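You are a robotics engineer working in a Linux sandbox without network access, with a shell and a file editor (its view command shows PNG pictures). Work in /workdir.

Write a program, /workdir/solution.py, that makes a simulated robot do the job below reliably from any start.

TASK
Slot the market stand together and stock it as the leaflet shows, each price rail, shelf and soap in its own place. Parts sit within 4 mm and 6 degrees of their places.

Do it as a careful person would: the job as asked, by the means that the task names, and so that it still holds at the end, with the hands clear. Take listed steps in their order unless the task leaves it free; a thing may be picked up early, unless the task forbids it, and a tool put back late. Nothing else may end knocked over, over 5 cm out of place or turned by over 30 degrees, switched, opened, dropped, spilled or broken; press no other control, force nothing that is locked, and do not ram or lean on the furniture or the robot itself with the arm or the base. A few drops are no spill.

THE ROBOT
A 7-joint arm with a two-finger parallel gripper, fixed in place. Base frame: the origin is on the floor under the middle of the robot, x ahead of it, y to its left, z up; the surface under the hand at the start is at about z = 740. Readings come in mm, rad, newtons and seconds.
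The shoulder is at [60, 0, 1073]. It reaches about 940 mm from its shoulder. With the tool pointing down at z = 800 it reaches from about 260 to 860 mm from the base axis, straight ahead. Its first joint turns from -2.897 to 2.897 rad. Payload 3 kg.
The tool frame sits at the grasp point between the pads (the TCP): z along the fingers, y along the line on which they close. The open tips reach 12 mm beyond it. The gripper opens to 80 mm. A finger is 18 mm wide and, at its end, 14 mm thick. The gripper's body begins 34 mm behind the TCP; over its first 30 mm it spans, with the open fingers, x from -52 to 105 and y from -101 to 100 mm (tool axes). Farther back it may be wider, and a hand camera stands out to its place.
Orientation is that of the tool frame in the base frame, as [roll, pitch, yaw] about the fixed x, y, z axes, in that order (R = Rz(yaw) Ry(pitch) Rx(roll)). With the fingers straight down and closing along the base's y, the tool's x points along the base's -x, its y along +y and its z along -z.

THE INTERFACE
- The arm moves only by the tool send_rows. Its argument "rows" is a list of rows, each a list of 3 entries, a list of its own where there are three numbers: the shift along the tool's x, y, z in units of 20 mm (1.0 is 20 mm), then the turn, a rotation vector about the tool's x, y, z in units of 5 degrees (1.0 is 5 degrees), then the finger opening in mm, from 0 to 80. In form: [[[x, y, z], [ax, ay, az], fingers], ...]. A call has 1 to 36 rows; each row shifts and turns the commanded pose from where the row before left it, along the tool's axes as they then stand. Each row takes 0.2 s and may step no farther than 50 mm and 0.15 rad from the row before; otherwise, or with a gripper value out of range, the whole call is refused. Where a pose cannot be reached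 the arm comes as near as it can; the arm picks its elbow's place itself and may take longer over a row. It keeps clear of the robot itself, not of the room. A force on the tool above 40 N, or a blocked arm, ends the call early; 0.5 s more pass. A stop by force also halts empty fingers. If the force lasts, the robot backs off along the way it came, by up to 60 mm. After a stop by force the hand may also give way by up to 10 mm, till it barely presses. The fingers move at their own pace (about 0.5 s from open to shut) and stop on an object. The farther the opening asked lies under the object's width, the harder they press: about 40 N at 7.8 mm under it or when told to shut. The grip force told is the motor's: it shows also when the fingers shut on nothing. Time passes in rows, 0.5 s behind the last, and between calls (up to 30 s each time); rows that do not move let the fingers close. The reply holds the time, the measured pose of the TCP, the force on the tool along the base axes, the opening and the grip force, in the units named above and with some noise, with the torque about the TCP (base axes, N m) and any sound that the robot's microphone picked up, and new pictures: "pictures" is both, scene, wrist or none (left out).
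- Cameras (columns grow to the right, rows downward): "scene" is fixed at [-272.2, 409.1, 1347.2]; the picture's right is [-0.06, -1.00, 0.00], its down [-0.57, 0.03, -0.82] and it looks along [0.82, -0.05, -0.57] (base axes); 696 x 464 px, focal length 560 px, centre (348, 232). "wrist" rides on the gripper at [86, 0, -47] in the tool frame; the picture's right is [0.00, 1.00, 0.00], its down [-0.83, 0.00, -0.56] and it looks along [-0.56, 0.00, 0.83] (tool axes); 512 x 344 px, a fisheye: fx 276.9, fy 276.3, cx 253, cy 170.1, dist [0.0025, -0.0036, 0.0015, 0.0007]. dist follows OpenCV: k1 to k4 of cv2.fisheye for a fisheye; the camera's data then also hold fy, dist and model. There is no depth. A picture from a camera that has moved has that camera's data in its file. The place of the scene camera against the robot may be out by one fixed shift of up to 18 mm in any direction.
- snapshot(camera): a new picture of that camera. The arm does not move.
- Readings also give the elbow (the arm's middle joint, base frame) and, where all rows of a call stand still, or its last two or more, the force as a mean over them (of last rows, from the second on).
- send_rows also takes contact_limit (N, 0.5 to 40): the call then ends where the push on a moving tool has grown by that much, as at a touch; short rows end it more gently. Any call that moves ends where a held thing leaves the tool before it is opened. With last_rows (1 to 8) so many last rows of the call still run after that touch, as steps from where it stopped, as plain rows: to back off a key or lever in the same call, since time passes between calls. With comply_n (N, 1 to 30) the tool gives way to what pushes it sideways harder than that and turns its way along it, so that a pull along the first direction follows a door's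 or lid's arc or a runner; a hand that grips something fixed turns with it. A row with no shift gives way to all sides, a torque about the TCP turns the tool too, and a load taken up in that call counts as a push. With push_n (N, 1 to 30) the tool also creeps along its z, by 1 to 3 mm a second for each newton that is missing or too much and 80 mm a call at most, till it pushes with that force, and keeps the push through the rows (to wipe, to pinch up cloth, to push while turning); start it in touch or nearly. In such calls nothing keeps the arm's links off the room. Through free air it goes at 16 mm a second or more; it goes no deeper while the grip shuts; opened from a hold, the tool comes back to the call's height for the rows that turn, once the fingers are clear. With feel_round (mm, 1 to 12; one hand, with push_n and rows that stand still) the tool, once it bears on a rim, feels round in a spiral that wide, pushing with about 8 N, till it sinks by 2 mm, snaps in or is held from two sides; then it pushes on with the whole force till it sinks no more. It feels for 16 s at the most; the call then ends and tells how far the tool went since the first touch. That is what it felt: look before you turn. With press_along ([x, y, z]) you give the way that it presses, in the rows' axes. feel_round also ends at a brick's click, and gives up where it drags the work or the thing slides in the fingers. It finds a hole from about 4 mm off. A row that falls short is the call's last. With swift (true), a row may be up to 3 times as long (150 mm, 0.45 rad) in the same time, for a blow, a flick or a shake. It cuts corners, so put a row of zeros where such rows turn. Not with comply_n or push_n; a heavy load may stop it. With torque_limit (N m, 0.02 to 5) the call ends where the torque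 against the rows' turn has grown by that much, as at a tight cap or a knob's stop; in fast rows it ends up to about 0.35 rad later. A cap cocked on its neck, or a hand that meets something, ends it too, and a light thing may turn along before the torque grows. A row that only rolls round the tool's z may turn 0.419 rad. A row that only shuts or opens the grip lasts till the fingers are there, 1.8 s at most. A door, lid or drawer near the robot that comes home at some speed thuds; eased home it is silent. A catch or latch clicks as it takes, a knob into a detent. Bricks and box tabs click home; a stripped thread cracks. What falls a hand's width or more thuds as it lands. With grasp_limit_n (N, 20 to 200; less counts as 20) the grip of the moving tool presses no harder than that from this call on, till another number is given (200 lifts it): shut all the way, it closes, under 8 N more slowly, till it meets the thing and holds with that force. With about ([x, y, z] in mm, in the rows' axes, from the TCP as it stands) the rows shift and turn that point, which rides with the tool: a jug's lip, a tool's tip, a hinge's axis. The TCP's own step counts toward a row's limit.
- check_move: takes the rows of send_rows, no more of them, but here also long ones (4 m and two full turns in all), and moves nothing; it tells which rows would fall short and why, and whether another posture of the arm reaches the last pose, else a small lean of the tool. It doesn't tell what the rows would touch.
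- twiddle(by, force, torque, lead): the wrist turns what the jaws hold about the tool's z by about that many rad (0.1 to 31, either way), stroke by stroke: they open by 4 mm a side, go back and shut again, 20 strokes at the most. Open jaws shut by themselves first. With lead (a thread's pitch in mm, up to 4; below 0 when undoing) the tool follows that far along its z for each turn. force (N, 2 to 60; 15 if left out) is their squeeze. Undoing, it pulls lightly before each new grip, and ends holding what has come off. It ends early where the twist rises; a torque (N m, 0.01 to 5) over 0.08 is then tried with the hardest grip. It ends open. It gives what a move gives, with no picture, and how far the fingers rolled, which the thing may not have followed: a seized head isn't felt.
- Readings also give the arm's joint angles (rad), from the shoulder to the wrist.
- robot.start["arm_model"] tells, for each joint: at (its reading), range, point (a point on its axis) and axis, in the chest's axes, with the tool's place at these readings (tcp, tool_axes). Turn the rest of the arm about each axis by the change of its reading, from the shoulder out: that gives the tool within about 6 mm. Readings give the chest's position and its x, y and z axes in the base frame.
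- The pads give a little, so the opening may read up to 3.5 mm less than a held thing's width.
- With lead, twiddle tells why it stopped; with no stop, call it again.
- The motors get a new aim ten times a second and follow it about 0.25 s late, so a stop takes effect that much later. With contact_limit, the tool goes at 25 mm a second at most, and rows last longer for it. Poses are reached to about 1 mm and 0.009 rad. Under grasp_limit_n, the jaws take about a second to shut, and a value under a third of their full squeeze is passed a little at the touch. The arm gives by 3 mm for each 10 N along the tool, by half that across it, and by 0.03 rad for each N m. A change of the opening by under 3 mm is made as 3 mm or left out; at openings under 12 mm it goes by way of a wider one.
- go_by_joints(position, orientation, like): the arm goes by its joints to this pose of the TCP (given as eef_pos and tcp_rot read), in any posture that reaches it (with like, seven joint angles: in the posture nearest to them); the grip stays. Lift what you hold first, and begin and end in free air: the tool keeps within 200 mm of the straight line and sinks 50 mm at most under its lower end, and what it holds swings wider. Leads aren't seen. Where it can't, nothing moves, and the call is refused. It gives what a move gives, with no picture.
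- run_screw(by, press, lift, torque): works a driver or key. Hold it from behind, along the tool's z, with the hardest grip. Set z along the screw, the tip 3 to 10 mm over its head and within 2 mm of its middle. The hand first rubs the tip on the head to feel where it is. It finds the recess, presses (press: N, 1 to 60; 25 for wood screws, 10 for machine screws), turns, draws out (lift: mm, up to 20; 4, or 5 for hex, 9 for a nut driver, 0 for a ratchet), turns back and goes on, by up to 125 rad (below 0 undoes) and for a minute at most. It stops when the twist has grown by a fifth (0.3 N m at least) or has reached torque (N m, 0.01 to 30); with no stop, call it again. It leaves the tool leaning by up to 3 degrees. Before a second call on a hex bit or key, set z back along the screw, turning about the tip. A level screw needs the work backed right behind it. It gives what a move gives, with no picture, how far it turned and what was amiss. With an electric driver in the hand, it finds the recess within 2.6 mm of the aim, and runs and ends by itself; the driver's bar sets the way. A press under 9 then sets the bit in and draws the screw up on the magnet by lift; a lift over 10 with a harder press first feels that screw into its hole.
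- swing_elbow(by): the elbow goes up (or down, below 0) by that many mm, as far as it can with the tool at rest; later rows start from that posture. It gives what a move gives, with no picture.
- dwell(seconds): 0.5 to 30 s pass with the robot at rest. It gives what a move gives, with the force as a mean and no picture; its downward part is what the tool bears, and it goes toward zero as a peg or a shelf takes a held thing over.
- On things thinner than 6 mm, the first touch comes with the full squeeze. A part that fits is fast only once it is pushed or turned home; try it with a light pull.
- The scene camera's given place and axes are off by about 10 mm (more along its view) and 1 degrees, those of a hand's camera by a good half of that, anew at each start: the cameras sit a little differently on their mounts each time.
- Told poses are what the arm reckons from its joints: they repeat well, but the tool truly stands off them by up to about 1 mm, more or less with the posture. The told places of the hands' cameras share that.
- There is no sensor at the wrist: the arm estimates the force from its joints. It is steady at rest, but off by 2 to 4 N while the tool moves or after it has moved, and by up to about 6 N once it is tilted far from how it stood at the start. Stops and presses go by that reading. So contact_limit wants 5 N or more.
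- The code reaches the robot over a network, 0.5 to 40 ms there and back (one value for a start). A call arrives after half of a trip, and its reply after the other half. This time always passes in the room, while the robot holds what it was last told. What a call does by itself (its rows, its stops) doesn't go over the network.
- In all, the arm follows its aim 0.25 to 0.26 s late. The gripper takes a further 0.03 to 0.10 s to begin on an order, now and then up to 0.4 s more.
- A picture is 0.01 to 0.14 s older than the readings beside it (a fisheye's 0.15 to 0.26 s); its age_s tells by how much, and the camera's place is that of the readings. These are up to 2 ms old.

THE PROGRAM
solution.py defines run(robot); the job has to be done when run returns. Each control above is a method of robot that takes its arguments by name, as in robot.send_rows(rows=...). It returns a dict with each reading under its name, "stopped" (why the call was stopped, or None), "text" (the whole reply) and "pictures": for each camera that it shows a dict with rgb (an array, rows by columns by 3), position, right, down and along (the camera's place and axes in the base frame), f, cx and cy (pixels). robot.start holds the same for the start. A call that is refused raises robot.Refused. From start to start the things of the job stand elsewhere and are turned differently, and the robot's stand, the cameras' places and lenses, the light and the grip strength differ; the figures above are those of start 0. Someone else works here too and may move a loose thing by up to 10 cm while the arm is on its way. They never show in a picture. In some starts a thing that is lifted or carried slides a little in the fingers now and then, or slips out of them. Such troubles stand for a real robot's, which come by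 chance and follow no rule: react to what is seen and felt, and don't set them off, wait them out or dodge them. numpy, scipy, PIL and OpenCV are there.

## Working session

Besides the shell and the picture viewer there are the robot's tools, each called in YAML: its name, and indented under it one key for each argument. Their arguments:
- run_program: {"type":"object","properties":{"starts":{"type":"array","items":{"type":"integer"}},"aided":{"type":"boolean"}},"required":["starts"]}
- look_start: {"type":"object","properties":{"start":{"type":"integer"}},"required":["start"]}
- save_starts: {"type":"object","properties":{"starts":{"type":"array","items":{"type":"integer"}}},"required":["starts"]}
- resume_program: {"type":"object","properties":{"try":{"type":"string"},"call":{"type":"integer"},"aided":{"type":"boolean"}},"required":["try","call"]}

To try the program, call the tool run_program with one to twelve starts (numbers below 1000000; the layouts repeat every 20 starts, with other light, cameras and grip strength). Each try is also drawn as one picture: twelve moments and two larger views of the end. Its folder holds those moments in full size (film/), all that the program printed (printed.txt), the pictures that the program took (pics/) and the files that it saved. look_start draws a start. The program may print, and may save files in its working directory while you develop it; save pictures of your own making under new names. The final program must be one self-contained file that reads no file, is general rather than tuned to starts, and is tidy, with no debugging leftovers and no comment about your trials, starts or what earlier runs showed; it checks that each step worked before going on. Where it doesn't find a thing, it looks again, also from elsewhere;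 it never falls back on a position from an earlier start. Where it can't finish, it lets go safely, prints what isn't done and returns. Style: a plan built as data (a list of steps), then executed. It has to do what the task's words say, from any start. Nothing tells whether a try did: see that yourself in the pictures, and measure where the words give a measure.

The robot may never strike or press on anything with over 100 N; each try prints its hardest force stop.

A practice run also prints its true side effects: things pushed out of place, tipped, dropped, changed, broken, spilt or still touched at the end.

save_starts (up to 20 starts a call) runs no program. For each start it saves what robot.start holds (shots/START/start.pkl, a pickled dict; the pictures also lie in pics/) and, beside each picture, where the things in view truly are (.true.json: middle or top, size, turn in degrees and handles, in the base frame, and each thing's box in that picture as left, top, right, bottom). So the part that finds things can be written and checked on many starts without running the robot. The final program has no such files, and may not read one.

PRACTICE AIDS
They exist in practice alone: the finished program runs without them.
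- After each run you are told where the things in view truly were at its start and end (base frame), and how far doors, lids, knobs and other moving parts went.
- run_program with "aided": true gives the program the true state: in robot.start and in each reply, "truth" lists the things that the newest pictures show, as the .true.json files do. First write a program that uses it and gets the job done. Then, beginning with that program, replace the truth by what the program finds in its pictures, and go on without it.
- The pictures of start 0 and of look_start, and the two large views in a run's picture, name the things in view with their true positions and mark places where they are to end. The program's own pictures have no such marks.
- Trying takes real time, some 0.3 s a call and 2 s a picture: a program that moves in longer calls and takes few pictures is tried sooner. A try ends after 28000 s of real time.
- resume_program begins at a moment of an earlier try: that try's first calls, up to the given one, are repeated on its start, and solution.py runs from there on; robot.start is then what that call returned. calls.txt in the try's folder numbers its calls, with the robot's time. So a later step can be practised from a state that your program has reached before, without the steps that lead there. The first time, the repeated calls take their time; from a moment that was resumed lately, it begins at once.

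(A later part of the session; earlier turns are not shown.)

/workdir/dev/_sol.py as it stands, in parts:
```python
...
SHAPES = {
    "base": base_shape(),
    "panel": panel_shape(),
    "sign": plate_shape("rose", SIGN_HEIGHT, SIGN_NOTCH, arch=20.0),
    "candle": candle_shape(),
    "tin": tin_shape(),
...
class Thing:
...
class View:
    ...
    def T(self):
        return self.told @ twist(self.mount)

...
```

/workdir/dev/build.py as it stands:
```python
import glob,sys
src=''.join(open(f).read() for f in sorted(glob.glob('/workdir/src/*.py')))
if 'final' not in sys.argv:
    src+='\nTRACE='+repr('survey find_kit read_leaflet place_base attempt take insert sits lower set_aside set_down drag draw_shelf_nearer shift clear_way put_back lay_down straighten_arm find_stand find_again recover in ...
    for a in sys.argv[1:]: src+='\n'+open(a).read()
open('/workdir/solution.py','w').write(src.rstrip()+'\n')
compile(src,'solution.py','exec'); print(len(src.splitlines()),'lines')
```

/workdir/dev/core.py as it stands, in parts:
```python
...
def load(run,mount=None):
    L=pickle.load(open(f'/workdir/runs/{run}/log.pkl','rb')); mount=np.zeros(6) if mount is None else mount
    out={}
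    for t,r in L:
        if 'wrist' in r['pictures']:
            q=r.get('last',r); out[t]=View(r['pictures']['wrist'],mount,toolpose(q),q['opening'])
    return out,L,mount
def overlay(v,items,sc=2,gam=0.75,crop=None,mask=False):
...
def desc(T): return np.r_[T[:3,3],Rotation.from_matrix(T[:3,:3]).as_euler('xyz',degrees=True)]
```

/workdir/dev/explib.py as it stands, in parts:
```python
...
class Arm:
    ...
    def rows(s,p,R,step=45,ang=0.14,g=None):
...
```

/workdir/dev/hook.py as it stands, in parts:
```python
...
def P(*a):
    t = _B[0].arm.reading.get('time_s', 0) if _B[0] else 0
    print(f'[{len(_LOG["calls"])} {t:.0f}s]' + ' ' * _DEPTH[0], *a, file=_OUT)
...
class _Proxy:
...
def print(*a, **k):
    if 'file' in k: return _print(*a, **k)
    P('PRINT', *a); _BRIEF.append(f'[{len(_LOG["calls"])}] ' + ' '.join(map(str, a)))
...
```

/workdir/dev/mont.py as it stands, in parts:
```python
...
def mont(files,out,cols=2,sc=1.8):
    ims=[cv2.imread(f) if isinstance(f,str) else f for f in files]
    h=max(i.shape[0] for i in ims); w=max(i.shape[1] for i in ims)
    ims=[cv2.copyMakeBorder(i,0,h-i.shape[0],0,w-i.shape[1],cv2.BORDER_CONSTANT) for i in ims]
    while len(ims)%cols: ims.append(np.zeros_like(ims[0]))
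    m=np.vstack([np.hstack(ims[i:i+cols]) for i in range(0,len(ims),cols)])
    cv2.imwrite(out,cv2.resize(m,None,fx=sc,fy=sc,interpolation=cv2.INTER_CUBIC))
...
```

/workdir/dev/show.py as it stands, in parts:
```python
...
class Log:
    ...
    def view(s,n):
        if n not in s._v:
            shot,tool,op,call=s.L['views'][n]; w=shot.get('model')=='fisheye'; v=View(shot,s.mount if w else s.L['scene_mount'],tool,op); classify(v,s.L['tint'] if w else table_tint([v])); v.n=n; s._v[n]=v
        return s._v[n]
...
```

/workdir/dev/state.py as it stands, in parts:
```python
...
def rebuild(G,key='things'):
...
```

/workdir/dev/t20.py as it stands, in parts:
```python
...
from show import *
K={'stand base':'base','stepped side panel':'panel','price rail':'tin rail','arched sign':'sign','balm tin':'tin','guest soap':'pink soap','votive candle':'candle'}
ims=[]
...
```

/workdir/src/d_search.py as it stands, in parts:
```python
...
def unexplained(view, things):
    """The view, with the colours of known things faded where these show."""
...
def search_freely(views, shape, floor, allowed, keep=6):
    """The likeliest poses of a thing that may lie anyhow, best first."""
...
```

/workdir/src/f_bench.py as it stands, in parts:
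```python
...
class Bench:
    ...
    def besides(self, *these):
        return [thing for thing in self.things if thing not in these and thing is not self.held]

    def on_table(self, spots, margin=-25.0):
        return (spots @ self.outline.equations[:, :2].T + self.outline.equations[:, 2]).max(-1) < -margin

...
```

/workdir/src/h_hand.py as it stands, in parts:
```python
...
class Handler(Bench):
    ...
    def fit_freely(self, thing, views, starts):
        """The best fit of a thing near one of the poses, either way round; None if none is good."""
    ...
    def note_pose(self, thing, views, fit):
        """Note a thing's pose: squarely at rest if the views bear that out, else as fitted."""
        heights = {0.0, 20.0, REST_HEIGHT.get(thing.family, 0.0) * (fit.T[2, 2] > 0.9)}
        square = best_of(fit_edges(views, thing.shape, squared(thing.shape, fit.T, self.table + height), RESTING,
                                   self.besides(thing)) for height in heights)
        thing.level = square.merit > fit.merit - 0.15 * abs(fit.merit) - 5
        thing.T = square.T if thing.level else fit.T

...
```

```bash
cd /workdir/dev; cat > t42.py <<'EOF'
from state import *
import time
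ims=[]
def test(run,kind,call):
    G=Log(run); b=rebuild(G)
    ths=[t for t in b.things if t.kind==kind]
    th=ths[0] if ths else Thing(kind,SHAPES[kind],np.eye(4))
    ns=[i for i,v in enumerate(G.L['views']) if v[3]>call and v[0].get('model')=='fisheye'][:3]
    views=[G.view(n) for n in ns]; t0=time.time()
    starts=search_freely([unexplained(v,b.besides(th)) for v in views],th.shape,b.table,lambda s:b.on_table(s,-60)); t1=time.time()
    print(run,ns,[desc(T).round().tolist() for T in starts[:3]])
    fit=b.fit_freely(th,views,starts)
    if fit: b.note_pose(th,views,fit); print('  ',desc(fit.T),f'{fit.share:.2f}',fit.count,th.level,desc(th.T))
    print(f'   {t1-t0:.1f}s {time.time()-t1:.1f}s')
    for v in views: ims.append(overlay(v,[(th.shape,fit.T if fit else starts[0],b.besides(th))],sc=1))
if __name__=='__main__':
  test('012_start33','tin shelf',290); test('011_start28','soap shelf',424); test('010_start5','sign',621); test('011_start23','soap shelf',333)
  mont(ims,'/workdir/v/show.png',3,1)
EOF
python t42.py
```

```text
012_start33 [49, 50, 51] [[465.0, 395.0, 762.0, -179.0, -1.0, -53.0], [466.0, 398.0, 751.0, 17.0, 3.0, -52.0], [454.0, 387.0, 764.0, -116.0, 0.0, -54.0]]
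   [464.91 396.41 750.87 -23.61   0.01 127.25] 0.99 761 False [464.91 396.41 750.87 -23.61   0.01 127.25]
   1.9s 4.8s
011_start28 [73, 74, 75] [[340.0, 706.0, 765.0, 171.0, -1.0, -44.0], [339.0, 707.0, 752.0, 8.0, -0.0, -43.0], [336.0, 702.0, 766.0, -152.0, -2.0, -44.0]]
   [339.18 705.9  754.28  -0.53   0.05 -42.94] 0.97 906 True [339.21 705.93 754.22  -0.02   0.02 -42.95]
   2.0s 4.5sTraceback (most recent call last):
  File "/workdir/dev/t42.py", line 17, in <module>
    test('012_start33','tin shelf',290); test('011_start28','soap shelf',424); test('010_start5','sign',621); test('011_start23','soap shelf',333)
                                                                               ~~~~^^^^^^^^^^^^^^^^^^^^^^^^^
  File "/workdir/dev/t42.py", line 5, in test
    G=Log(run); b=rebuild(G)
                  ~~~~~~~^^^
  File "/workdir/dev/state.py", line 8, in rebuild
    for k,T,seat,bx in L[key]:
        ^^^^^^^^^^^
ValueError: not enough values to unpack (expected 4, got 3)
```

View /workdir/v/show.png

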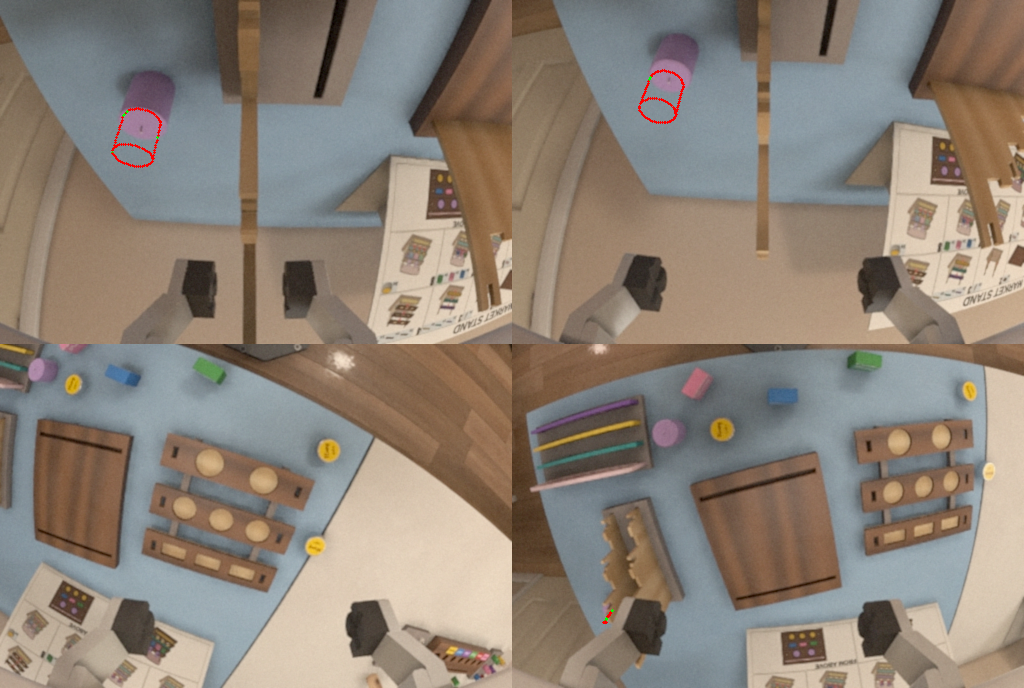

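```bash
cd /workdir/dev; python - <<'EOF'
import pickle,numpy as np
tab=[np.round(pickle.load(open(f'/workdir/shots/{s}/start.pkl','rb'))['eef_pos']).tolist() for s in range(20)]
print(tab)
open('/workdir/dev/inject.py','w').write(f'''
# ======== dev only: drops on purpose, to practise recovery.  DROPS[layout] = [(kind, share of the carry)]
_LAYOUTS = np.array({tab})
_getattr = _Proxy.__getattr__
def _inject(s, n):
    call = _getattr(s, n)
    if n != 'send_rows': return call
    if 'todo' not in s.__dict__:
        s.todo = list(DROPS.get(int(np.linalg.norm(_LAYOUTS - s.start['eef_pos'], axis=1).argmin()), []))
    def rows_call(**k):
        b = _B[0]; rows = k['rows']
        hit = [d for d in s.todo if b.held and d[0] == b.held.kind]
        if hit and len(rows) > 7 and 'contact_limit' not in k:
            s.todo.remove(hit[0]); i = int(hit[0][1] * (len(rows) - 2))
            P('INJECT', hit[0], i, len(rows))
            call(rows=[r if j < i else [r[0], r[1], min(80, b.grasp.width + 8)] for j, r in enumerate(rows[:i + 2])], pictures='none')
            return call(rows=[[[0, 0, 0], [0, 0, 0], 0]] * 4, pictures='none')
        return call(**k)
    return rows_call
_Proxy.__getattr__ = _inject
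''')
EOF
cat > drops.py <<'EOF'
DROPS = {3: [('tin rail', .3), ('soap rail', .5)], 4: [('sign', .3)], 5: [('panel', .3)], 6: [('candle', .3), ('green soap', .3), ('tin', .3)],
         9: [('tin shelf', .3), ('soap shelf', .5), ('candle shelf', .2)], 12: [('pink soap', .2), ('blue soap', .4), ('tin', .2)]}
EOF
cd ..; python dev/build.py dev/drops.py dev/inject.py
```

```text
[[356.0, 432.0, 1020.0], [260.0, 458.0, 1026.0], [431.0, 98.0, 1088.0], [224.0, 316.0, 1059.0], [43.0, 542.0, 993.0], [557.0, -14.0, 1067.0], [166.0, 519.0, 1066.0], [86.0, 512.0, 1029.0], [442.0, 127.0, 1033.0], [448.0, 157.0, 1034.0], [430.0, 43.0, 1050.0], [355.0, 330.0, 1035.0], [393.0, 398.0, 1041.0], [502.0, 221.0, 1080.0], [491.0, 8.0, 981.0], [472.0, 107.0, 1030.0], [460.0, 95.0, 1029.0], [389.0, 226.0, 1011.0], [462.0, 77.0, 1084.0], [473.0, 108.0, 1015.0]]
2184 lines
```

```bash
cd /workdir/dev; python - <<'EOF'
import json,re,numpy as np
tab=[]
for s in range(20):
    d=json.load(open(f'/workdir/shots/{s}/pics/000_scene.true.json')); d=d if isinstance(d,list) else d.get('things',d)
    b=[t['centre'][:2] for t in d if t['name']=='stand base']; tab.append(b[0] if b else [0,0])
print(tab); t=np.array(tab); D=np.linalg.norm(t[:,None]-t,axis=-1)+999*np.eye(20); print(D.min(1).round())
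s=open('inject.py').read()
s=re.sub(r'_LAYOUTS = .*',f'_LAYOUTS = np.array({tab})',s)
s=s.replace("if 'todo' not in s.__dict__:","if not _B[0] or not _B[0].base: return call\n    if 'todo' not in s.__dict__:").replace("s.start['eef_pos']","_B[0].base.T[:2, 3]")
open('inject.py','w').write(s)
EOF
cd ..; python dev/build.py dev/drops.py dev/inject.py
```

```text
[[605.0, 392.0], [557.0, 427.0], [469.0, 479.0], [499.0, 488.0], [463.0, 392.0], [533.0, 413.0], [559.0, 326.0], [602.0, 519.0], [494.0, 492.0], [496.0, 421.0], [765.0, -9.0], [497.0, 524.0], [539.0, 379.0], [552.0, 489.0], [511.0, 445.0], [619.0, 481.0], [696.0, 331.0], [435.0, 544.0], [783.0, -132.0], [540.0, 526.0]]
[ 59.  28.  28.   6.  44.  28.  57.  42.   6.  28. 124.  32.  35.  39.
  28.  42. 110.  65. 124.  39.]
2185 lines
```

run_program:
  starts: [33,38,39,40,41,42,43,44,45,46,49,52]

```text
start 33: the program ran to its end; ended at 1380 s after 825 calls; force stops 0; side effects: none; picture: runs/014_start33/film.png
truly, at the start (base frame, mm): stand base middle [552.0, 489.0, 750.0], turned -50.0 degrees; stepped side panel middle [756.0, 391.0, 839.0], turned -26.0 degrees; stepped side panel middle [803.0, 369.0, 839.0], turned -26.0 degrees; price rail middle [671.0, 180.0, 761.0], turned -44.0 degrees; price rail middle [694.0, 204.0, 761.0], turned -44.0 degrees; price rail middle [648.0, 156.0, 761.0], turned -44.0 degrees; arched sign middle [717.0, 228.0, 784.0], turned -44.0 degrees; tin shelf middle [337.0, 661.0, 758.0], turned -41.0 degrees; soap shelf middle [389.0, 721.0, 758.0], turned -41.0 degrees; candle shelf middle [285.0, 600.0, 758.0], turned -41.0 degrees; balm tin middle [152.0, 538.0, 751.0], turned 102.0 degrees; guest soap middle [332.0, 335.0, 763.0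], turned 108.0 degrees; balm tin middle [229.0, 521.0, 751.0], turned 148.0 degrees; guest soap middle [319.0, 448.0, 763.0], turned 58.0 degrees; balm tin middle [386.0, 412.0, 751.0], turned 99.0 degrees; guest soap middle [403.0, 328.0, 763.0], turned 48.0 degrees
truly, at the end (base frame, mm): stand base middle [554.0, 489.0, 750.0], turned -50.0 degrees; stepped side panel middle [493.0, 564.0, 840.0], turned -50.0 degrees; stepped side panel middle [615.0, 415.0, 840.0], turned -50.0 degrees; price rail middle [491.0, 438.0, 779.0], turned -51.0 degrees; price rail middle [532.0, 471.0, 819.0], turned -51.0 degrees; price rail middle [572.0, 504.0, 859.0], turned -50.0 degrees; arched sign middle [614.0, 539.0, 941.0], turned -50.0 degrees; tin shelf middle [503.0, 448.0, 800.0], turned -50.0 degrees; soap shelf middle [543.0, 482.0, 840.0], turned -50.0 degrees; candle shelf middle [584.0, 514.0, 880.0], turned -50.0 degrees; balm tin middle [502.0, 448.0, 811.0], turned -39.0 degrees; guest soap middle [506.0, 528.0, 863.0], turned 130.0 degrees; balm tin middle [464.0, 495.0, 811.0], turned 153.0 degrees; guest soap middle [543.0, 481.0, 863.0], turned -50.0 degrees; balm tin middle [541.0, 402.0, 811.0], turned 123.0 degrees; guest soap middle [582.0, 436.0, 863.0], turned -50.0 degrees
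[160] tin rail: it has slipped out of the fingers
[696] tin: the tin isn't where it was
[825] The stand is built and stocked.
done 17/17 calls 825 pics 151 real 2667s

start 38: the program ran to its end; ended at 1481 s after 871 calls; force stops 0; side effects: none; picture: runs/014_start38/film.png
truly, at the start (base frame, mm): stand base middle [783.0, -132.0, 750.0], turned 2.0 degrees; stepped side panel middle [799.0, -384.0, 839.0], turned -118.0 degrees; stepped side panel middle [775.0, -430.0, 839.0], turned -118.0 degrees; price rail middle [569.0, -447.0, 761.0], turned -89.0 degrees; price rail middle [602.0, -447.0, 761.0], turned -89.0 degrees; price rail middle [536.0, -447.0, 761.0], turned -89.0 degrees; arched sign middle [635.0, -446.0, 784.0], turned -89.0 degrees; tin shelf middle [800.0, 113.0, 758.0], turned -92.0 degrees; soap shelf middle [880.0, 111.0, 758.0], turned -92.0 degrees; candle shelf middle [720.0, 116.0, 758.0], turned -92.0 degrees; balm tin middle [557.0, 161.0, 751.0], turned -81.0 degrees; guest soap middle [550.0, -101.0, 763.0], turned -113.0 degrees; balm tin middle [550.0, 14.0, 751.0], turned -169.0 degrees; guest soap middle [611.0, -39.0, 763.0], turned 60.0 degrees; balm tin middle [630.0, 75.0, 751.0], turned -88.0 degrees; guest soap middle [629.0, 167.0, 763.0], turned -123.0 degrees
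truly, at the end (base frame, mm): stand base middle [757.0, -133.0, 750.0], turned 3.0 degrees; stepped side panel middle [853.0, -127.0, 840.0], turned -177.0 degrees; stepped side panel middle [661.0, -138.0, 840.0], turned -177.0 degrees; price rail middle [755.0, -104.0, 819.0], turned -177.0 degrees; price rail middle [759.0, -156.0, 859.0], turned -176.0 degrees; arched sign middle [762.0, -211.0, 941.0], turned 3.0 degrees; tin shelf middle [753.0, -67.0, 800.0], turned -177.0 degrees; soap shelf middle [757.0, -120.0, 840.0], turned -177.0 degrees; candle shelf middle [760.0, -171.0, 880.0], turned -176.0 degrees; balm tin middle [753.0, -66.0, 811.0], turned 87.0 degrees; guest soap middle [817.0, -117.0, 863.0], turned -177.0 degrees; balm tin middle [813.0, -63.0, 811.0], turned 0.0 degrees; guest soap middle [757.0, -121.0, 863.0], turned -176.0 degrees; balm tin middle [693.0, -70.0, 811.0], turned -144.0 degrees; guest soap middle [697.0, -124.0, 863.0], turned 3.0 degrees; votive candle middle [801.0, -168.0, 902.0], turned 64.0 degrees
[550] candle: the candle didn't come up
[551] candle: it has slipped out of the fingers
[871] The stand is built and stocked.
done 17/17 calls 871 pics 153 real 2618s

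start 39: the program ran to its end; ended at 1289 s after 786 calls; force stops 0; side effects: none; picture: runs/014_start39/film.png
truly, at the start (base frame, mm): stand base middle [540.0, 526.0, 750.0], turned -41.0 degrees; stepped side panel middle [738.0, 451.0, 839.0], turned -38.0 degrees; stepped side panel middle [779.0, 419.0, 839.0], turned -38.0 degrees; price rail middle [638.0, 213.0, 761.0], turned -47.0 degrees; price rail middle [662.0, 236.0, 761.0], turned -47.0 degrees; price rail middle [614.0, 190.0, 761.0], turned -47.0 degrees; arched sign middle [686.0, 258.0, 784.0], turned -47.0 degrees; tin shelf middle [347.0, 740.0, 758.0], turned -41.0 degrees; soap shelf middle [400.0, 800.0, 758.0], turned -41.0 degrees; candle shelf middle [295.0, 680.0, 758.0], turned -41.0 degrees; balm tin middle [330.0, 443.0, 751.0], turned 24.0 degrees; guest soap middle [358.0, 497.0, 763.0], turned -36.0 degrees; balm tin middle [196.0, 663.0, 751.0], turned 26.0 degrees; guest soap middle [267.0, 504.0, 763.0], turned -152.0 degrees; balm tin middle [325.0, 548.0, 751.0], turned -28.0 degrees; guest soap middle [387.0, 386.0, 763.0], turned 161.0 degrees
truly, at the end (base frame, mm): stand base middle [536.0, 522.0, 750.0], turned -40.0 degrees; stepped side panel middle [463.0, 584.0, 840.0], turned -40.0 degrees; stepped side panel middle [609.0, 460.0, 840.0], turned -40.0 degrees; price rail middle [483.0, 461.0, 779.0], turned -40.0 degrees; price rail middle [517.0, 500.0, 819.0], turned -40.0 degrees; price rail middle [551.0, 540.0, 859.0], turned -40.0 degrees; arched sign middle [586.0, 581.0, 941.0], turned 140.0 degrees; tin shelf middle [493.0, 472.0, 800.0], turned -40.0 degrees; soap shelf middle [527.0, 512.0, 840.0], turned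 -40.0 degrees; candle shelf middle [561.0, 552.0, 880.0], turned -40.0 degrees; balm tin middle [539.0, 433.0, 811.0], turned 55.0 degrees; guest soap middle [481.0, 550.0, 863.0], turned -40.0 degrees; balm tin middle [447.0, 510.0, 811.0], turned 19.0 degrees; guest soap middle [528.0, 512.0, 863.0], turned 140.0 degrees; balm tin middle [493.0, 471.0, 811.0], turned -8.0 degrees; guest soap middle [574.0, 473.0, 863.0], turned 140.0 degrees
[786] The stand is built and stocked.
done 17/17 calls 786 pics 138 real 2492s

start 40: the program ran to its end; ended at 1428 s after 739 calls; force stops 1, the hardest at 47 N; side effects: none; picture: runs/014_start40/film.png
truly, at the start (base frame, mm): stand base middle [605.0, 392.0, 750.0], turned -45.0 degrees; stepped side panel middle [782.0, 270.0, 839.0], turned -61.0 degrees; stepped side panel middle [808.0, 224.0, 839.0], turned -61.0 degrees; price rail middle [676.0, 65.0, 761.0], turned -51.0 degrees; price rail middle [701.0, 86.0, 761.0], turned -51.0 degrees; price rail middle [650.0, 44.0, 761.0], turned -51.0 degrees; arched sign middle [727.0, 107.0, 784.0], turned -51.0 degrees; tin shelf middle [412.0, 606.0, 758.0], turned -40.0 degrees; soap shelf middle [463.0, 668.0, 758.0], turned -40.0 degrees; candle shelf middle [361.0, 545.0, 758.0], turned -40.0 degrees; balm tin middle [222.0, 569.0, 751.0], turned -122.0 degrees; guest soap middle [513.0, 241.0, 763.0], turned 46.0 degrees; balm tin middle [288.0, 470.0, 751.0], turned -145.0 degrees; guest soap middle [321.0, 410.0, 763.0], turned -113.0 degrees; balm tin middle [402.0, 388.0, 751.0], turned 75.0 degrees; guest soap middle [437.0, 275.0, 763.0], turned 119.0 degrees
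truly, at the end (base frame, mm): stand base middle [611.0, 393.0, 750.0], turned -46.0 degrees; stepped side panel middle [544.0, 462.0, 840.0], turned -46.0 degrees; stepped side panel middle [678.0, 324.0, 840.0], turned -46.0 degrees; price rail middle [553.0, 337.0, 779.0], turned -46.0 degrees; price rail middle [591.0, 373.0, 819.0], turned -46.0 degrees; price rail middle [628.0, 409.0, 859.0], turned -46.0 degrees; arched sign middle [667.0, 448.0, 941.0], turned 134.0 degrees; tin shelf middle [565.0, 348.0, 800.0], turned -46.0 degrees; soap shelf middle [602.0, 385.0, 840.0], turned -46.0 degrees; candle shelf middle [640.0, 420.0, 880.0], turned -46.0 degrees; balm tin middle [222.0, 569.0, 751.0], turned -122.0 degrees; guest soap middle [513.0, 241.0, 763.0], turned 46.0 degrees; balm tin middle [288.0, 470.0, 751.0], turned -145.0 degrees; guest soap middle [321.0, 410.0, 763.0], turned -113.0 degrees; balm tin middle [402.0, 388.0, 751.0], turned 75.0 degrees; guest soap middle [437.0, 275.0, 763.0], turned 119.0 degrees
[73] panel: the candle isn't where it was
[100] panel: the candle isn't where it was
[565] candle: the candle can't be reached
[584] candle: the candle can't be reached
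[603] candle: the candle can't be reached
[622] candle: the candle can't be reached
[641] candle: the candle can't be reached
[660] candle: the candle can't be reached
[679] candle: the candle can't be reached
[698] candle: the candle can't be reached
[717] candle: the candle can't be reached
[736] candle: the candle can't be reached
[737] Giving up: the candle can't be put in place
[739] Not done: candle (pocket 2 of the top shelf), green soap (pocket 1 of the middle shelf), pink soap (pocket 2 of the middle shelf), blue soap (pocket 3 of the middle shelf), tin (pocket 1 of the lowest shelf), tin (pocket 2 of the lowest shelf), tin (pocket 3 of the lowest shelf)
done 10/17 calls 739 pics 166 real 2613s

start 41: the program ran to its end; ended at 1466 s after 859 calls; force stops 0; side effects: none; picture: runs/014_start41/film.png
truly, at the start (base frame, mm): stand base middle [557.0, 427.0, 750.0], turned -126.0 degrees; stepped side panel middle [711.0, 289.0, 839.0], turned -39.0 degrees; stepped side panel middle [751.0, 256.0, 839.0], turned -39.0 degrees; price rail middle [616.0, 65.0, 761.0], turned -45.0 degrees; price rail middle [640.0, 88.0, 761.0], turned -45.0 degrees; price rail middle [593.0, 41.0, 761.0], turned -45.0 degrees; arched sign middle [663.0, 111.0, 784.0], turned -45.0 degrees; tin shelf middle [321.0, 562.0, 758.0], turned -39.0 degrees; soap shelf middle [371.0, 624.0, 758.0], turned -39.0 degrees; candle shelf middle [271.0, 500.0, 758.0], turned -39.0 degrees; balm tin middle [131.0, 515.0, 751.0], turned -102.0 degrees; guest soap middle [253.0, 348.0, 763.0], turned -53.0 degrees; balm tin middle [468.0, 258.0, 751.0], turned -133.0 degrees; guest soap middle [437.0, 189.0, 763.0], turned -174.0 degrees; balm tin middle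 [195.0, 658.0, 751.0], turned -34.0 degrees; guest soap middle [377.0, 294.0, 763.0], turned -49.0 degrees
truly, at the end (base frame, mm): stand base middle [554.0, 429.0, 750.0], turned -126.0 degrees; stepped side panel middle [498.0, 351.0, 840.0], turned -126.0 degrees; stepped side panel middle [612.0, 506.0, 840.0], turned -126.0 degrees; price rail middle [489.0, 477.0, 779.0], turned -126.0 degrees; price rail middle [531.0, 446.0, 819.0], turned -126.0 degrees; price rail middle [573.0, 415.0, 859.0], turned -126.0 degrees; arched sign middle [617.0, 382.0, 941.0], turned -126.0 degrees; tin shelf middle [502.0, 467.0, 800.0], turned -126.0 degrees; soap shelf middle [544.0, 436.0, 840.0], turned -126.0 degrees; candle shelf middle [586.0, 406.0, 880.0], turned -126.0 degrees; balm tin middle [502.0, 467.0, 811.0], turned -174.0 degrees; guest soap middle [581.0, 484.0, 863.0], turned 54.0 degrees; balm tin middle [466.0, 419.0, 811.0], turned 131.0 degrees; guest soap middle [545.0, 435.0, 863.0], turned 54.0 degrees; balm tin middle [537.0, 516.0, 811.0], turned 129.0 degrees; guest soap middle [509.0, 387.0, 863.0], turned -126.0 degrees
[764] tin: the tin isn't where it was
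[859] The stand is built and stocked.
done 17/17 calls 859 pics 160 real 2609s

start 42: the program did not end by itself; ended at 125 s after 55 calls; force stops 0; side effects: ms side1 is still touched; picture: runs/014_start42/film.png
truly, at the start (base frame, mm): stand base middle [469.0, 479.0, 750.0], turned -44.0 degrees; stepped side panel middle [606.0, 372.0, 839.0], turned -50.0 degrees; stepped side panel middle [639.0, 332.0, 839.0], turned -50.0 degrees; price rail middle [558.0, 123.0, 761.0], turned -49.0 degrees; price rail middle [583.0, 145.0, 761.0], turned -49.0 degrees; price rail middle [533.0, 102.0, 761.0], turned -49.0 degrees; arched sign middle [609.0, 166.0, 784.0], turned -49.0 degrees; tin shelf middle [284.0, 667.0, 758.0], turned -50.0 degrees; soap shelf middle [346.0, 718.0, 758.0], turned -50.0 degrees; candle shelf middle [223.0, 616.0, 758.0], turned -50.0 degrees; balm tin middle [92.0, 526.0, 751.0], turned 127.0 degrees; guest soap middle [224.0, 461.0, 763.0], turned -116.0 degrees; balm tin middle [354.0, 393.0, 751.0], turned -43.0 degrees; guest soap middle [158.0, 555.0, 763.0], turned -17.0 degrees; balm tin middle [143.0, 482.0, 751.0], turned 82.0 degrees; guest soap middle [285.0, 448.0, 763.0], turned -50.0 degrees
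truly, at the end (base frame, mm): stand base middle [496.0, 493.0, 750.0], turned -44.0 degrees; stepped side panel middle [606.0, 372.0, 839.0], turned -50.0 degrees; stepped side panel middle [443.0, 340.0, 1070.0], turned -10.0 degrees; price rail middle [558.0, 123.0, 761.0], turned -49.0 degrees; price rail middle [583.0, 145.0, 761.0], turned -49.0 degrees; price rail middle [533.0, 102.0, 761.0], turned -49.0 degrees; arched sign middle [609.0, 166.0, 784.0], turned -49.0 degrees; tin shelf middle [284.0, 667.0, 758.0], turned -50.0 degrees; soap shelf middle [346.0, 718.0, 758.0], turned -50.0 degrees; candle shelf middle [223.0, 616.0, 758.0], turned -50.0 degrees; balm tin middle [92.0, 526.0, 751.0], turned 127.0 degrees; guest soap middle [224.0, 461.0, 763.0], turned -116.0 degrees; balm tin middle [354.0, 393.0, 751.0], turned -43.0 degrees; guest soap middle [158.0, 555.0, 763.0], turned -17.0 degrees; balm tin middle [143.0, 482.0, 751.0], turned 82.0 degrees; guest soap middle [285.0, 448.0, 763.0], turned -50.0 degrees

start 43: the program did not end by itself; ended at 118 s after 55 calls; force stops 0; side effects: ms side1 is still touched; picture: runs/014_start43/film.png
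truly, at the start (base frame, mm): stand base middle [499.0, 488.0, 750.0], turned 40.0 degrees; stepped side panel middle [664.0, 409.0, 839.0], turned -38.0 degrees; stepped side panel middle [705.0, 377.0, 839.0], turned -38.0 degrees; price rail middle [607.0, 172.0, 761.0], turned -39.0 degrees; price rail middle [628.0, 198.0, 761.0], turned -39.0 degrees; price rail middle [587.0, 147.0, 761.0], turned -39.0 degrees; arched sign middle [649.0, 224.0, 784.0], turned -39.0 degrees; tin shelf middle [310.0, 695.0, 758.0], turned -45.0 degrees; soap shelf middle [366.0, 752.0, 758.0], turned -45.0 degrees; candle shelf middle [254.0, 638.0, 758.0], turned -45.0 degrees; balm tin middle [260.0, 453.0, 751.0], turned 82.0 degrees; guest soap middle [351.0, 343.0, 763.0], turned -15.0 degrees; balm tin middle [78.0, 635.0, 751.0], turned -163.0 degrees; guest soap middle [146.0, 614.0, 763.0], turned -78.0 degrees; balm tin middle [201.0, 523.0, 751.0], turned -160.0 degrees; guest soap middle [302.0, 402.0, 763.0], turned -24.0 degrees
truly, at the end (base frame, mm): stand base middle [436.0, 491.0, 750.0], turned 40.0 degrees; stepped side panel middle [663.0, 409.0, 839.0], turned -38.0 degrees; stepped side panel middle [470.0, 348.0, 1070.0], turned -12.0 degrees; price rail middle [607.0, 172.0, 761.0], turned -39.0 degrees; price rail middle [628.0, 198.0, 761.0], turned -39.0 degrees; price rail middle [587.0, 147.0, 761.0], turned -39.0 degrees; arched sign middle [649.0, 224.0, 784.0], turned -39.0 degrees; tin shelf middle [310.0, 695.0, 758.0], turned -45.0 degrees; soap shelf middle [366.0, 752.0, 758.0], turned -45.0 degrees; candle shelf middle [254.0, 638.0, 758.0], turned -45.0 degrees; balm tin middle [260.0, 453.0, 751.0], turned 82.0 degrees; guest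 soap middle [351.0, 343.0, 763.0], turned -15.0 degrees; balm tin middle [78.0, 635.0, 751.0], turned -163.0 degrees; guest soap middle [146.0, 614.0, 763.0], turned -78.0 degrees; balm tin middle [201.0, 523.0, 751.0], turned -160.0 degrees; guest soap middle [302.0, 402.0, 763.0], turned -24.0 degrees

start 44: the program ran to its end; ended at 1382 s after 805 calls; force stops 0; side effects: none; picture: runs/014_start44/film.png
truly, at the start (base frame, mm): stand base middle [463.0, 392.0, 750.0], turned -45.0 degrees; stepped side panel middle [663.0, 313.0, 839.0], turned -34.0 degrees; stepped side panel middle [706.0, 283.0, 839.0], turned -34.0 degrees; price rail middle [564.0, 104.0, 761.0], turned -47.0 degrees; price rail middle [588.0, 126.0, 761.0], turned -47.0 degrees; price rail middle [540.0, 81.0, 761.0], turned -47.0 degrees; arched sign middle [611.0, 149.0, 784.0], turned -47.0 degrees; tin shelf middle [274.0, 592.0, 758.0], turned -45.0 degrees; soap shelf middle [330.0, 648.0, 758.0], turned -45.0 degrees; candle shelf middle [217.0, 535.0, 758.0], turned -45.0 degrees; balm tin middle [94.0, 509.0, 751.0], turned -89.0 degrees; guest soap middle [245.0, 284.0, 763.0], turned -62.0 degrees; balm tin middle [175.0, 423.0, 751.0], turned -21.0 degrees; guest soap middle [256.0, 391.0, 763.0], turned 33.0 degrees; balm tin middle [423.0, 661.0, 751.0], turned -56.0 degrees; guest soap middle [488.0, 579.0, 763.0], turned -115.0 degrees
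truly, at the end (base frame, mm): stand base middle [462.0, 390.0, 750.0], turned -46.0 degrees; stepped side panel middle [529.0, 322.0, 840.0], turned -46.0 degrees; stepped side panel middle [395.0, 459.0, 840.0], turned -45.0 degrees; price rail middle [404.0, 334.0, 779.0], turned -45.0 degrees; price rail middle [441.0, 370.0, 819.0], turned -45.0 degrees; price rail middle [478.0, 407.0, 859.0], turned -45.0 degrees; arched sign middle [642.0, 181.0, 768.0], turned -47.0 degrees; tin shelf middle [256.0, 496.0, 784.0], turned -45.0 degrees; soap shelf middle [330.0, 648.0, 758.0], turned -45.0 degrees; candle shelf middle [217.0, 535.0, 758.0], turned -45.0 degrees; balm tin middle [94.0, 509.0, 751.0], turned -89.0 degrees; guest soap middle [245.0, 284.0, 763.0], turned -62.0 degrees; balm tin middle [175.0, 423.0, 751.0], turned -21.0 degrees; guest soap middle [256.0, 391.0, 763.0], turned 33.0 degrees; balm tin middle [423.0, 661.0, 751.0], turned -56.0 degrees; guest soap middle [735.0, 151.0, 763.0], turned 20.0 degrees
 to be seen
[466] tin shelf: the tin shelf is nowhere to be seen
[512] tin shelf: the tin shelf is nowhere to be seen
[558] tin shelf: the tin shelf is nowhere to be seen
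[604] tin shelf: the tin shelf is nowhere to be seen
[650] tin shelf: the tin shelf is nowhere to be seen
[711] tin shelf: the tin shelf is nowhere to be seen
[757] tin shelf: the tin shelf is nowhere to be seen
[803] tin shelf: the tin shelf is nowhere to be seen
[803] Giving up: the tin shelf can't be put in place
[805] Not done: tin shelf (lowest tabs), soap shelf (middle tabs), candle shelf (top tabs), sign (posts), candle (pocket 1 of the top shelf), candle (pocket 2 of the top shelf), green soap (pocket 1 of the middle shelf), pink soap (pocket 2 of the middle shelf), blue soap (pocket 3 of the middle shelf), tin (pocket 1 of the lowest shelf), tin (pocket 2 of the lowest shelf), tin (pocket 3 of the lowest shelf)
done 5/17 calls 805 pics 207 real 2480s

start 45: the program ran to its end; ended at 1521 s after 583 calls; force stops 1, the hardest at 40 N; side effects: none; picture: runs/014_start45/film.png
truly, at the start (base frame, mm): stand base middle [533.0, 413.0, 750.0], turned -46.0 degrees; stepped side panel middle [705.0, 282.0, 839.0], turned -47.0 degrees; stepped side panel middle [740.0, 244.0, 839.0], turned -47.0 degrees; price rail middle [611.0, 79.0, 761.0], turned -53.0 degrees; price rail middle [638.0, 99.0, 761.0], turned -53.0 degrees; price rail middle [585.0, 59.0, 761.0], turned -53.0 degrees; arched sign middle [664.0, 119.0, 784.0], turned -53.0 degrees; tin shelf middle [335.0, 615.0, 758.0], turned -44.0 degrees; soap shelf middle [390.0, 673.0, 758.0], turned -44.0 degrees; candle shelf middle [280.0, 557.0, 758.0], turned -44.0 degrees; balm tin middle [140.0, 558.0, 751.0], turned -47.0 degrees; guest soap middle [182.0, 525.0, 763.0], turned 138.0 degrees; balm tin middle [187.0, 424.0, 751.0], turned -25.0 degrees;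 guest soap middle [294.0, 453.0, 763.0], turned 163.0 degrees; balm tin middle [138.0, 473.0, 751.0], turned -26.0 degrees; guest soap middle [268.0, 360.0, 763.0], turned 3.0 degrees
truly, at the end (base frame, mm): stand base middle [533.0, 414.0, 750.0], turned -46.0 degrees; stepped side panel middle [467.0, 483.0, 841.0], turned -46.0 degrees; stepped side panel middle [786.0, 281.0, 771.0], turned -47.0 degrees; price rail middle [611.0, 79.0, 761.0], turned -53.0 degrees; price rail middle [638.0, 99.0, 761.0], turned -53.0 degrees; price rail middle [585.0, 59.0, 761.0], turned -53.0 degrees; arched sign middle [664.0, 119.0, 784.0], turned -53.0 degrees; tin shelf middle [335.0, 615.0, 758.0], turned -44.0 degrees; soap shelf middle [390.0, 673.0, 758.0], turned -44.0 degrees; candle shelf middle [280.0, 557.0, 758.0], turned -44.0 degrees; balm tin middle [140.0, 558.0, 751.0], turned -47.0 degrees; guest soap middle [182.0, 525.0, 763.0], turned 138.0 degrees; balm tin middle [187.0, 424.0, 751.0], turned -25.0 degrees; guest soap middle [294.0, 453.0, 763.0], turned 163.0 degrees; balm tin middle [138.0, 473.0, 751.0], turned -26.0 degrees; guest soap middle [268.0, 360.0, 763.0], turned 3.0 degrees
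anel can't be reached
[447] panel: the panel can't be reached
[466] panel: the panel can't be reached
[485] panel: the panel can't be reached
[504] panel: the panel can't be reached
[523] panel: the panel can't be reached
[542] panel: the panel can't be reached
[561] panel: the panel can't be reached
[580] panel: the panel can't be reached
[581] Giving up: the panel can't be put in place
[583] Not done: panel (right groove), tin rail (lowest slots), soap rail (middle slots), candle rail (top slots), tin shelf (lowest tabs), soap shelf (middle tabs), candle shelf (top tabs), sign (posts), candle (pocket 1 of the top shelf), candle (pocket 2 of the top shelf), green soap (pocket 1 of the middle shelf), pink soap (pocket 2 of the middle shelf), blue soap (pocket 3 of the middle shelf), tin (pocket 1 of the lowest shelf), tin (pocket 2 of the lowest shelf), tin (pocket 3 of the lowest shelf)
done 1/17 calls 583 pics 168 real 2708s

start 46: the program ran to its end; ended at 2149 s after 1155 calls; force stops 0; side effects: ms candle0 on the floor; picture: runs/014_start46/film.png
truly, at the start (base frame, mm): stand base middle [559.0, 326.0, 750.0], turned -45.0 degrees; stepped side panel middle [733.0, 205.0, 839.0], turned -66.0 degrees; stepped side panel middle [755.0, 158.0, 839.0], turned -66.0 degrees; price rail middle [604.0, -19.0, 761.0], turned -44.0 degrees; price rail middle [627.0, 5.0, 761.0], turned -44.0 degrees; price rail middle [581.0, -43.0, 761.0], turned -44.0 degrees; arched sign middle [650.0, 29.0, 784.0], turned -44.0 degrees; tin shelf middle [364.0, 532.0, 758.0], turned -40.0 degrees; soap shelf middle [415.0, 593.0, 758.0], turned -40.0 degrees; candle shelf middle [312.0, 471.0, 758.0], turned -40.0 degrees; balm tin middle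 [122.0, 454.0, 751.0], turned 127.0 degrees; guest soap middle [320.0, 340.0, 763.0], turned 176.0 degrees; balm tin middle [264.0, 418.0, 751.0], turned -142.0 degrees; guest soap middle [324.0, 272.0, 763.0], turned -146.0 degrees; balm tin middle [162.0, 372.0, 751.0], turned 96.0 degrees; guest soap middle [425.0, 237.0, 763.0], turned -172.0 degrees
truly, at the end (base frame, mm): stand base middle [555.0, 318.0, 750.0], turned -46.0 degrees; stepped side panel middle [622.0, 249.0, 840.0], turned -46.0 degrees; stepped side panel middle [489.0, 387.0, 840.0], turned -46.0 degrees; price rail middle [497.0, 262.0, 779.0], turned -46.0 degrees; price rail middle [535.0, 298.0, 819.0], turned 134.0 degrees; price rail middle [572.0, 334.0, 859.0], turned 134.0 degrees; arched sign middle [612.0, 372.0, 941.0], turned 134.0 degrees; tin shelf middle [509.0, 273.0, 800.0], turned 134.0 degrees; soap shelf middle [546.0, 310.0, 840.0], turned -46.0 degrees; candle shelf middle [584.0, 345.0, 880.0], turned -46.0 degrees; balm tin middle [122.0, 454.0, 751.0], turned 127.0 degrees; guest soap middle [320.0, 340.0, 763.0], turned 176.0 degrees; balm tin middle [264.0, 418.0, 751.0], turned -142.0 degrees; guest soap middle [324.0, 272.0, 763.0], turned -146.0 degrees; balm tin middle [162.0, 372.0, 751.0], turned 96.0 degrees; guest soap middle [482.0, 135.0, 763.0], turned 80.0 degrees
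ndle: it has slipped out of the fingers
[538] candle: the candle is nowhere to be seen
[666] candle: the pink soap is nowhere to be seen
[721] candle: the candle is nowhere to be seen
[776] candle: the candle is nowhere to be seen
[829] candle: the candle is nowhere to be seen
[882] candle: the candle is nowhere to be seen
[937] candle: the candle is nowhere to be seen
[990] candle: the candle is nowhere to be seen
[1045] candle: the candle is nowhere to be seen
[1100] candle: the candle is nowhere to be seen
[1153] candle: the candle is nowhere to be seen
[1153] Giving up: the candle can't be put in place
[1155] Not done: candle (pocket 2 of the top shelf), green soap (pocket 1 of the middle shelf), pink soap (pocket 2 of the middle shelf), blue soap (pocket 3 of the middle shelf), tin (pocket 1 of the lowest shelf), tin (pocket 2 of the lowest shelf), tin (pocket 3 of the lowest shelf)
done 10/17 calls 1155 pics 275 real 3219s

start 49: the program ran to its end; ended at 1646 s after 769 calls; force stops 0; side effects: none; picture: runs/014_start49/film.png
truly, at the start (base frame, mm): stand base middle [496.0, 421.0, 750.0], turned 115.0 degrees; stepped side panel middle [669.0, 266.0, 839.0], turned -60.0 degrees; stepped side panel middle [694.0, 221.0, 839.0], turned -60.0 degrees; price rail middle [555.0, 75.0, 761.0], turned -46.0 degrees; price rail middle [579.0, 98.0, 761.0], turned -46.0 degrees; price rail middle [532.0, 52.0, 761.0], turned -46.0 degrees; arched sign middle [603.0, 121.0, 784.0], turned -46.0 degrees; tin shelf middle [273.0, 601.0, 758.0], turned -45.0 degrees; soap shelf middle [329.0, 658.0, 758.0], turned -45.0 degrees; candle shelf middle [217.0, 544.0, 758.0], turned -45.0 degrees; balm tin middle [145.0, 512.0, 751.0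], turned -123.0 degrees; guest soap middle [244.0, 322.0, 763.0], turned -57.0 degrees; balm tin middle [162.0, 391.0, 751.0], turned -86.0 degrees; guest soap middle [177.0, 720.0, 763.0], turned 71.0 degrees; balm tin middle [257.0, 388.0, 751.0], turned 131.0 degrees; guest soap middle [417.0, 163.0, 763.0], turned -77.0 degrees
truly, at the end (base frame, mm): stand base middle [496.0, 421.0, 750.0], turned 115.0 degrees; stepped side panel middle [537.0, 334.0, 840.0], turned -65.0 degrees; stepped side panel middle [456.0, 508.0, 840.0], turned -65.0 degrees; price rail middle [423.0, 387.0, 779.0], turned -65.0 degrees; price rail middle [470.0, 409.0, 819.0], turned -65.0 degrees; price rail middle [517.0, 431.0, 859.0], turned -65.0 degrees; arched sign middle [730.0, 271.0, 800.0], turned -150.0 degrees; tin shelf middle [256.0, 528.0, 767.0], turned -46.0 degrees; soap shelf middle [329.0, 658.0, 758.0], turned -45.0 degrees; candle shelf middle [217.0, 544.0, 758.0], turned -45.0 degrees; balm tin middle [145.0, 512.0, 751.0], turned -123.0 degrees; guest soap middle [244.0, 322.0, 763.0], turned -57.0 degrees; balm tin middle [162.0, 391.0, 751.0], turned -86.0 degrees; guest soap middle [177.0, 720.0, 763.0], turned 71.0 degrees; balm tin middle [257.0, 388.0, 751.0], turned 131.0 degrees; guest soap middle [417.0, 163.0, 763.0], turned -77.0 degrees
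 to be seen
[430] tin shelf: the tin shelf is nowhere to be seen
[479] tin shelf: the tin shelf is nowhere to be seen
[528] tin shelf: the tin shelf is nowhere to be seen
[574] tin shelf: the tin shelf is nowhere to be seen
[620] tin shelf: the tin shelf is nowhere to be seen
[669] tin shelf: the tin shelf is nowhere to be seen
[718] tin shelf: the tin shelf is nowhere to be seen
[767] tin shelf: the tin shelf is nowhere to be seen
[767] Giving up: the tin shelf can't be put in place
[769] Not done: tin shelf (lowest tabs), soap shelf (middle tabs), candle shelf (top tabs), sign (posts), candle (pocket 1 of the top shelf), candle (pocket 2 of the top shelf), green soap (pocket 1 of the middle shelf), pink soap (pocket 2 of the middle shelf), blue soap (pocket 3 of the middle shelf), tin (pocket 1 of the lowest shelf), tin (pocket 2 of the lowest shelf), tin (pocket 3 of the lowest shelf)
done 5/17 calls 769 pics 208 real 2646s

start 52: the program ran to its end; ended at 2519 s after 1420 calls; force stops 0; side effects: none; picture: runs/014_start52/film.png
truly, at the start (base frame, mm): stand base middle [539.0, 379.0, 750.0], turned -39.0 degrees; stepped side panel middle [672.0, 213.0, 839.0], turned -43.0 degrees; stepped side panel middle [711.0, 177.0, 839.0], turned -43.0 degrees; price rail middle [578.0, 15.0, 761.0], turned -43.0 degrees; price rail middle [600.0, 39.0, 761.0], turned -43.0 degrees; price rail middle [555.0, -9.0, 761.0], turned -43.0 degrees; arched sign middle [623.0, 63.0, 784.0], turned -43.0 degrees; tin shelf middle [279.0, 527.0, 758.0], turned -44.0 degrees; soap shelf middle [335.0, 584.0, 758.0], turned -44.0 degrees; candle shelf middle [224.0, 469.0, 758.0], turned -44.0 degrees; balm tin middle [93.0, 482.0, 751.0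], turned -152.0 degrees; guest soap middle [379.0, 255.0, 763.0], turned -39.0 degrees; balm tin middle [212.0, 355.0, 751.0], turned -72.0 degrees; guest soap middle [358.0, 336.0, 763.0], turned -97.0 degrees; balm tin middle [280.0, 254.0, 751.0], turned 104.0 degrees; guest soap middle [514.0, 205.0, 763.0], turned -45.0 degrees
truly, at the end (base frame, mm): stand base middle [539.0, 380.0, 750.0], turned -39.0 degrees; stepped side panel middle [613.0, 319.0, 840.0], turned -39.0 degrees; stepped side panel middle [465.0, 441.0, 840.0], turned -39.0 degrees; price rail middle [488.0, 318.0, 779.0], turned -39.0 degrees; price rail middle [521.0, 358.0, 819.0], turned -39.0 degrees; price rail middle [553.0, 398.0, 859.0], turned 140.0 degrees; arched sign middle [588.0, 441.0, 941.0], turned -40.0 degrees; tin shelf middle [497.0, 330.0, 800.0], turned -39.0 degrees; soap shelf middle [531.0, 370.0, 840.0], turned -39.0 degrees; candle shelf middle [564.0, 411.0, 880.0], turned -39.0 degrees; balm tin middle [134.0, 376.0, 751.0], turned -127.0 degrees; guest soap middle [485.0, 409.0, 863.0], turned -39.0 degrees; balm tin middle [496.0, 329.0, 811.0], turned 174.0 degrees; guest soap middle [530.0, 371.0, 863.0], turned 140.0 degrees; balm tin middle [451.0, 367.0, 811.0], turned 4.0 degrees; guest soap middle [577.0, 332.0, 863.0], turned -39.0 degrees
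[584] pink soap: it has slipped out of the fingers
[667] blue soap: it has slipped out of the fingers
[749] tin: it has slipped out of the fingers
[799] tin: the tin is nowhere to be seen
[845] tin: the tin is nowhere to be seen
[917] tin: the tin isn't where it was
[1003] tin: the tin is nowhere to be seen
[1049] tin: the tin is nowhere to be seen
[1095] tin: the tin is nowhere to be seen
[1141] tin: the tin is nowhere to be seen
[1187] tin: the tin is nowhere to be seen
[1233] tin: the tin is nowhere to be seen
[1279] tin: the tin is nowhere to be seen
[1325] tin: the tin is nowhere to be seen
[1371] tin: the tin is nowhere to be seen
[1417] tin: the tin is nowhere to be seen
[1418] Giving up: the tin can't be put in place
[1420] Not done: tin (pocket 3 of the lowest shelf)
done 16/17 calls 1420 pics 338 real 3551s
```

```bash
cd /workdir; ls runs/014_start42 runs/014_start43; tail -5 runs/014_start42/printed.txt runs/014_start42/calls.txt runs/014_start43/printed.txt runs/014_start43/calls.txt | cut -c1-250
```

```text
runs/014_start42:
calls.txt
film
film.png
pics
printed.txt
solution.py

runs/014_start43:
calls.txt
film
film.png
pics
printed.txt
solution.pytail: option used in invalid context -- 5
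```

```bash
cd /workdir/runs; for r in 42 43; do cat 014_start$r/printed.txt | tail -n 5 | cut -c1-250; tail -n 4 014_start$r/calls.txt | cut -c1-200; done; grep -n "def find_stand" -A 14 ../src/h_hand.py | head -20
```

```text
52 118.7 s send_rows
53 119.6 s send_rows
54 119.6 s snapshot
55 125.2 s send_rows
52 110.5 s send_rows
53 111.4 s send_rows
54 111.4 s snapshot
55 117.8 s send_rows
43:    def find_stand(self):
44-        """Look for the stand from farther off."""
45-        shape = joined([(part.shape, part.seat) for part in self.stand()])
46-        known, near, views = self.base.T, self.base.T[:2, 3], []
47-        for turns in ((-30, 30), (0, 70)):
48-            views += [self.look_at(self.base.middle, turn, 65, 400) for turn in turns]
49-            found = search(views, shape, pose(z=self.table), near - 135, near + 135, self.on_table, 3)
50-            best = best_of(self.fit_stand(views, self.stand(), RESTING, ASTRAY, turned_like(T, known))
51-                           for T in (known, *(T for _, T in found)))
52-            if best.good and best.share > 0.68:
53-                return best
54-        raise Trouble("the stand can't be made out")
55-
56-    def measure(self, thing, views, span=ASTRAY):
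57-        """Note where a thing at rest is now; False if the views don't show it there."""
```

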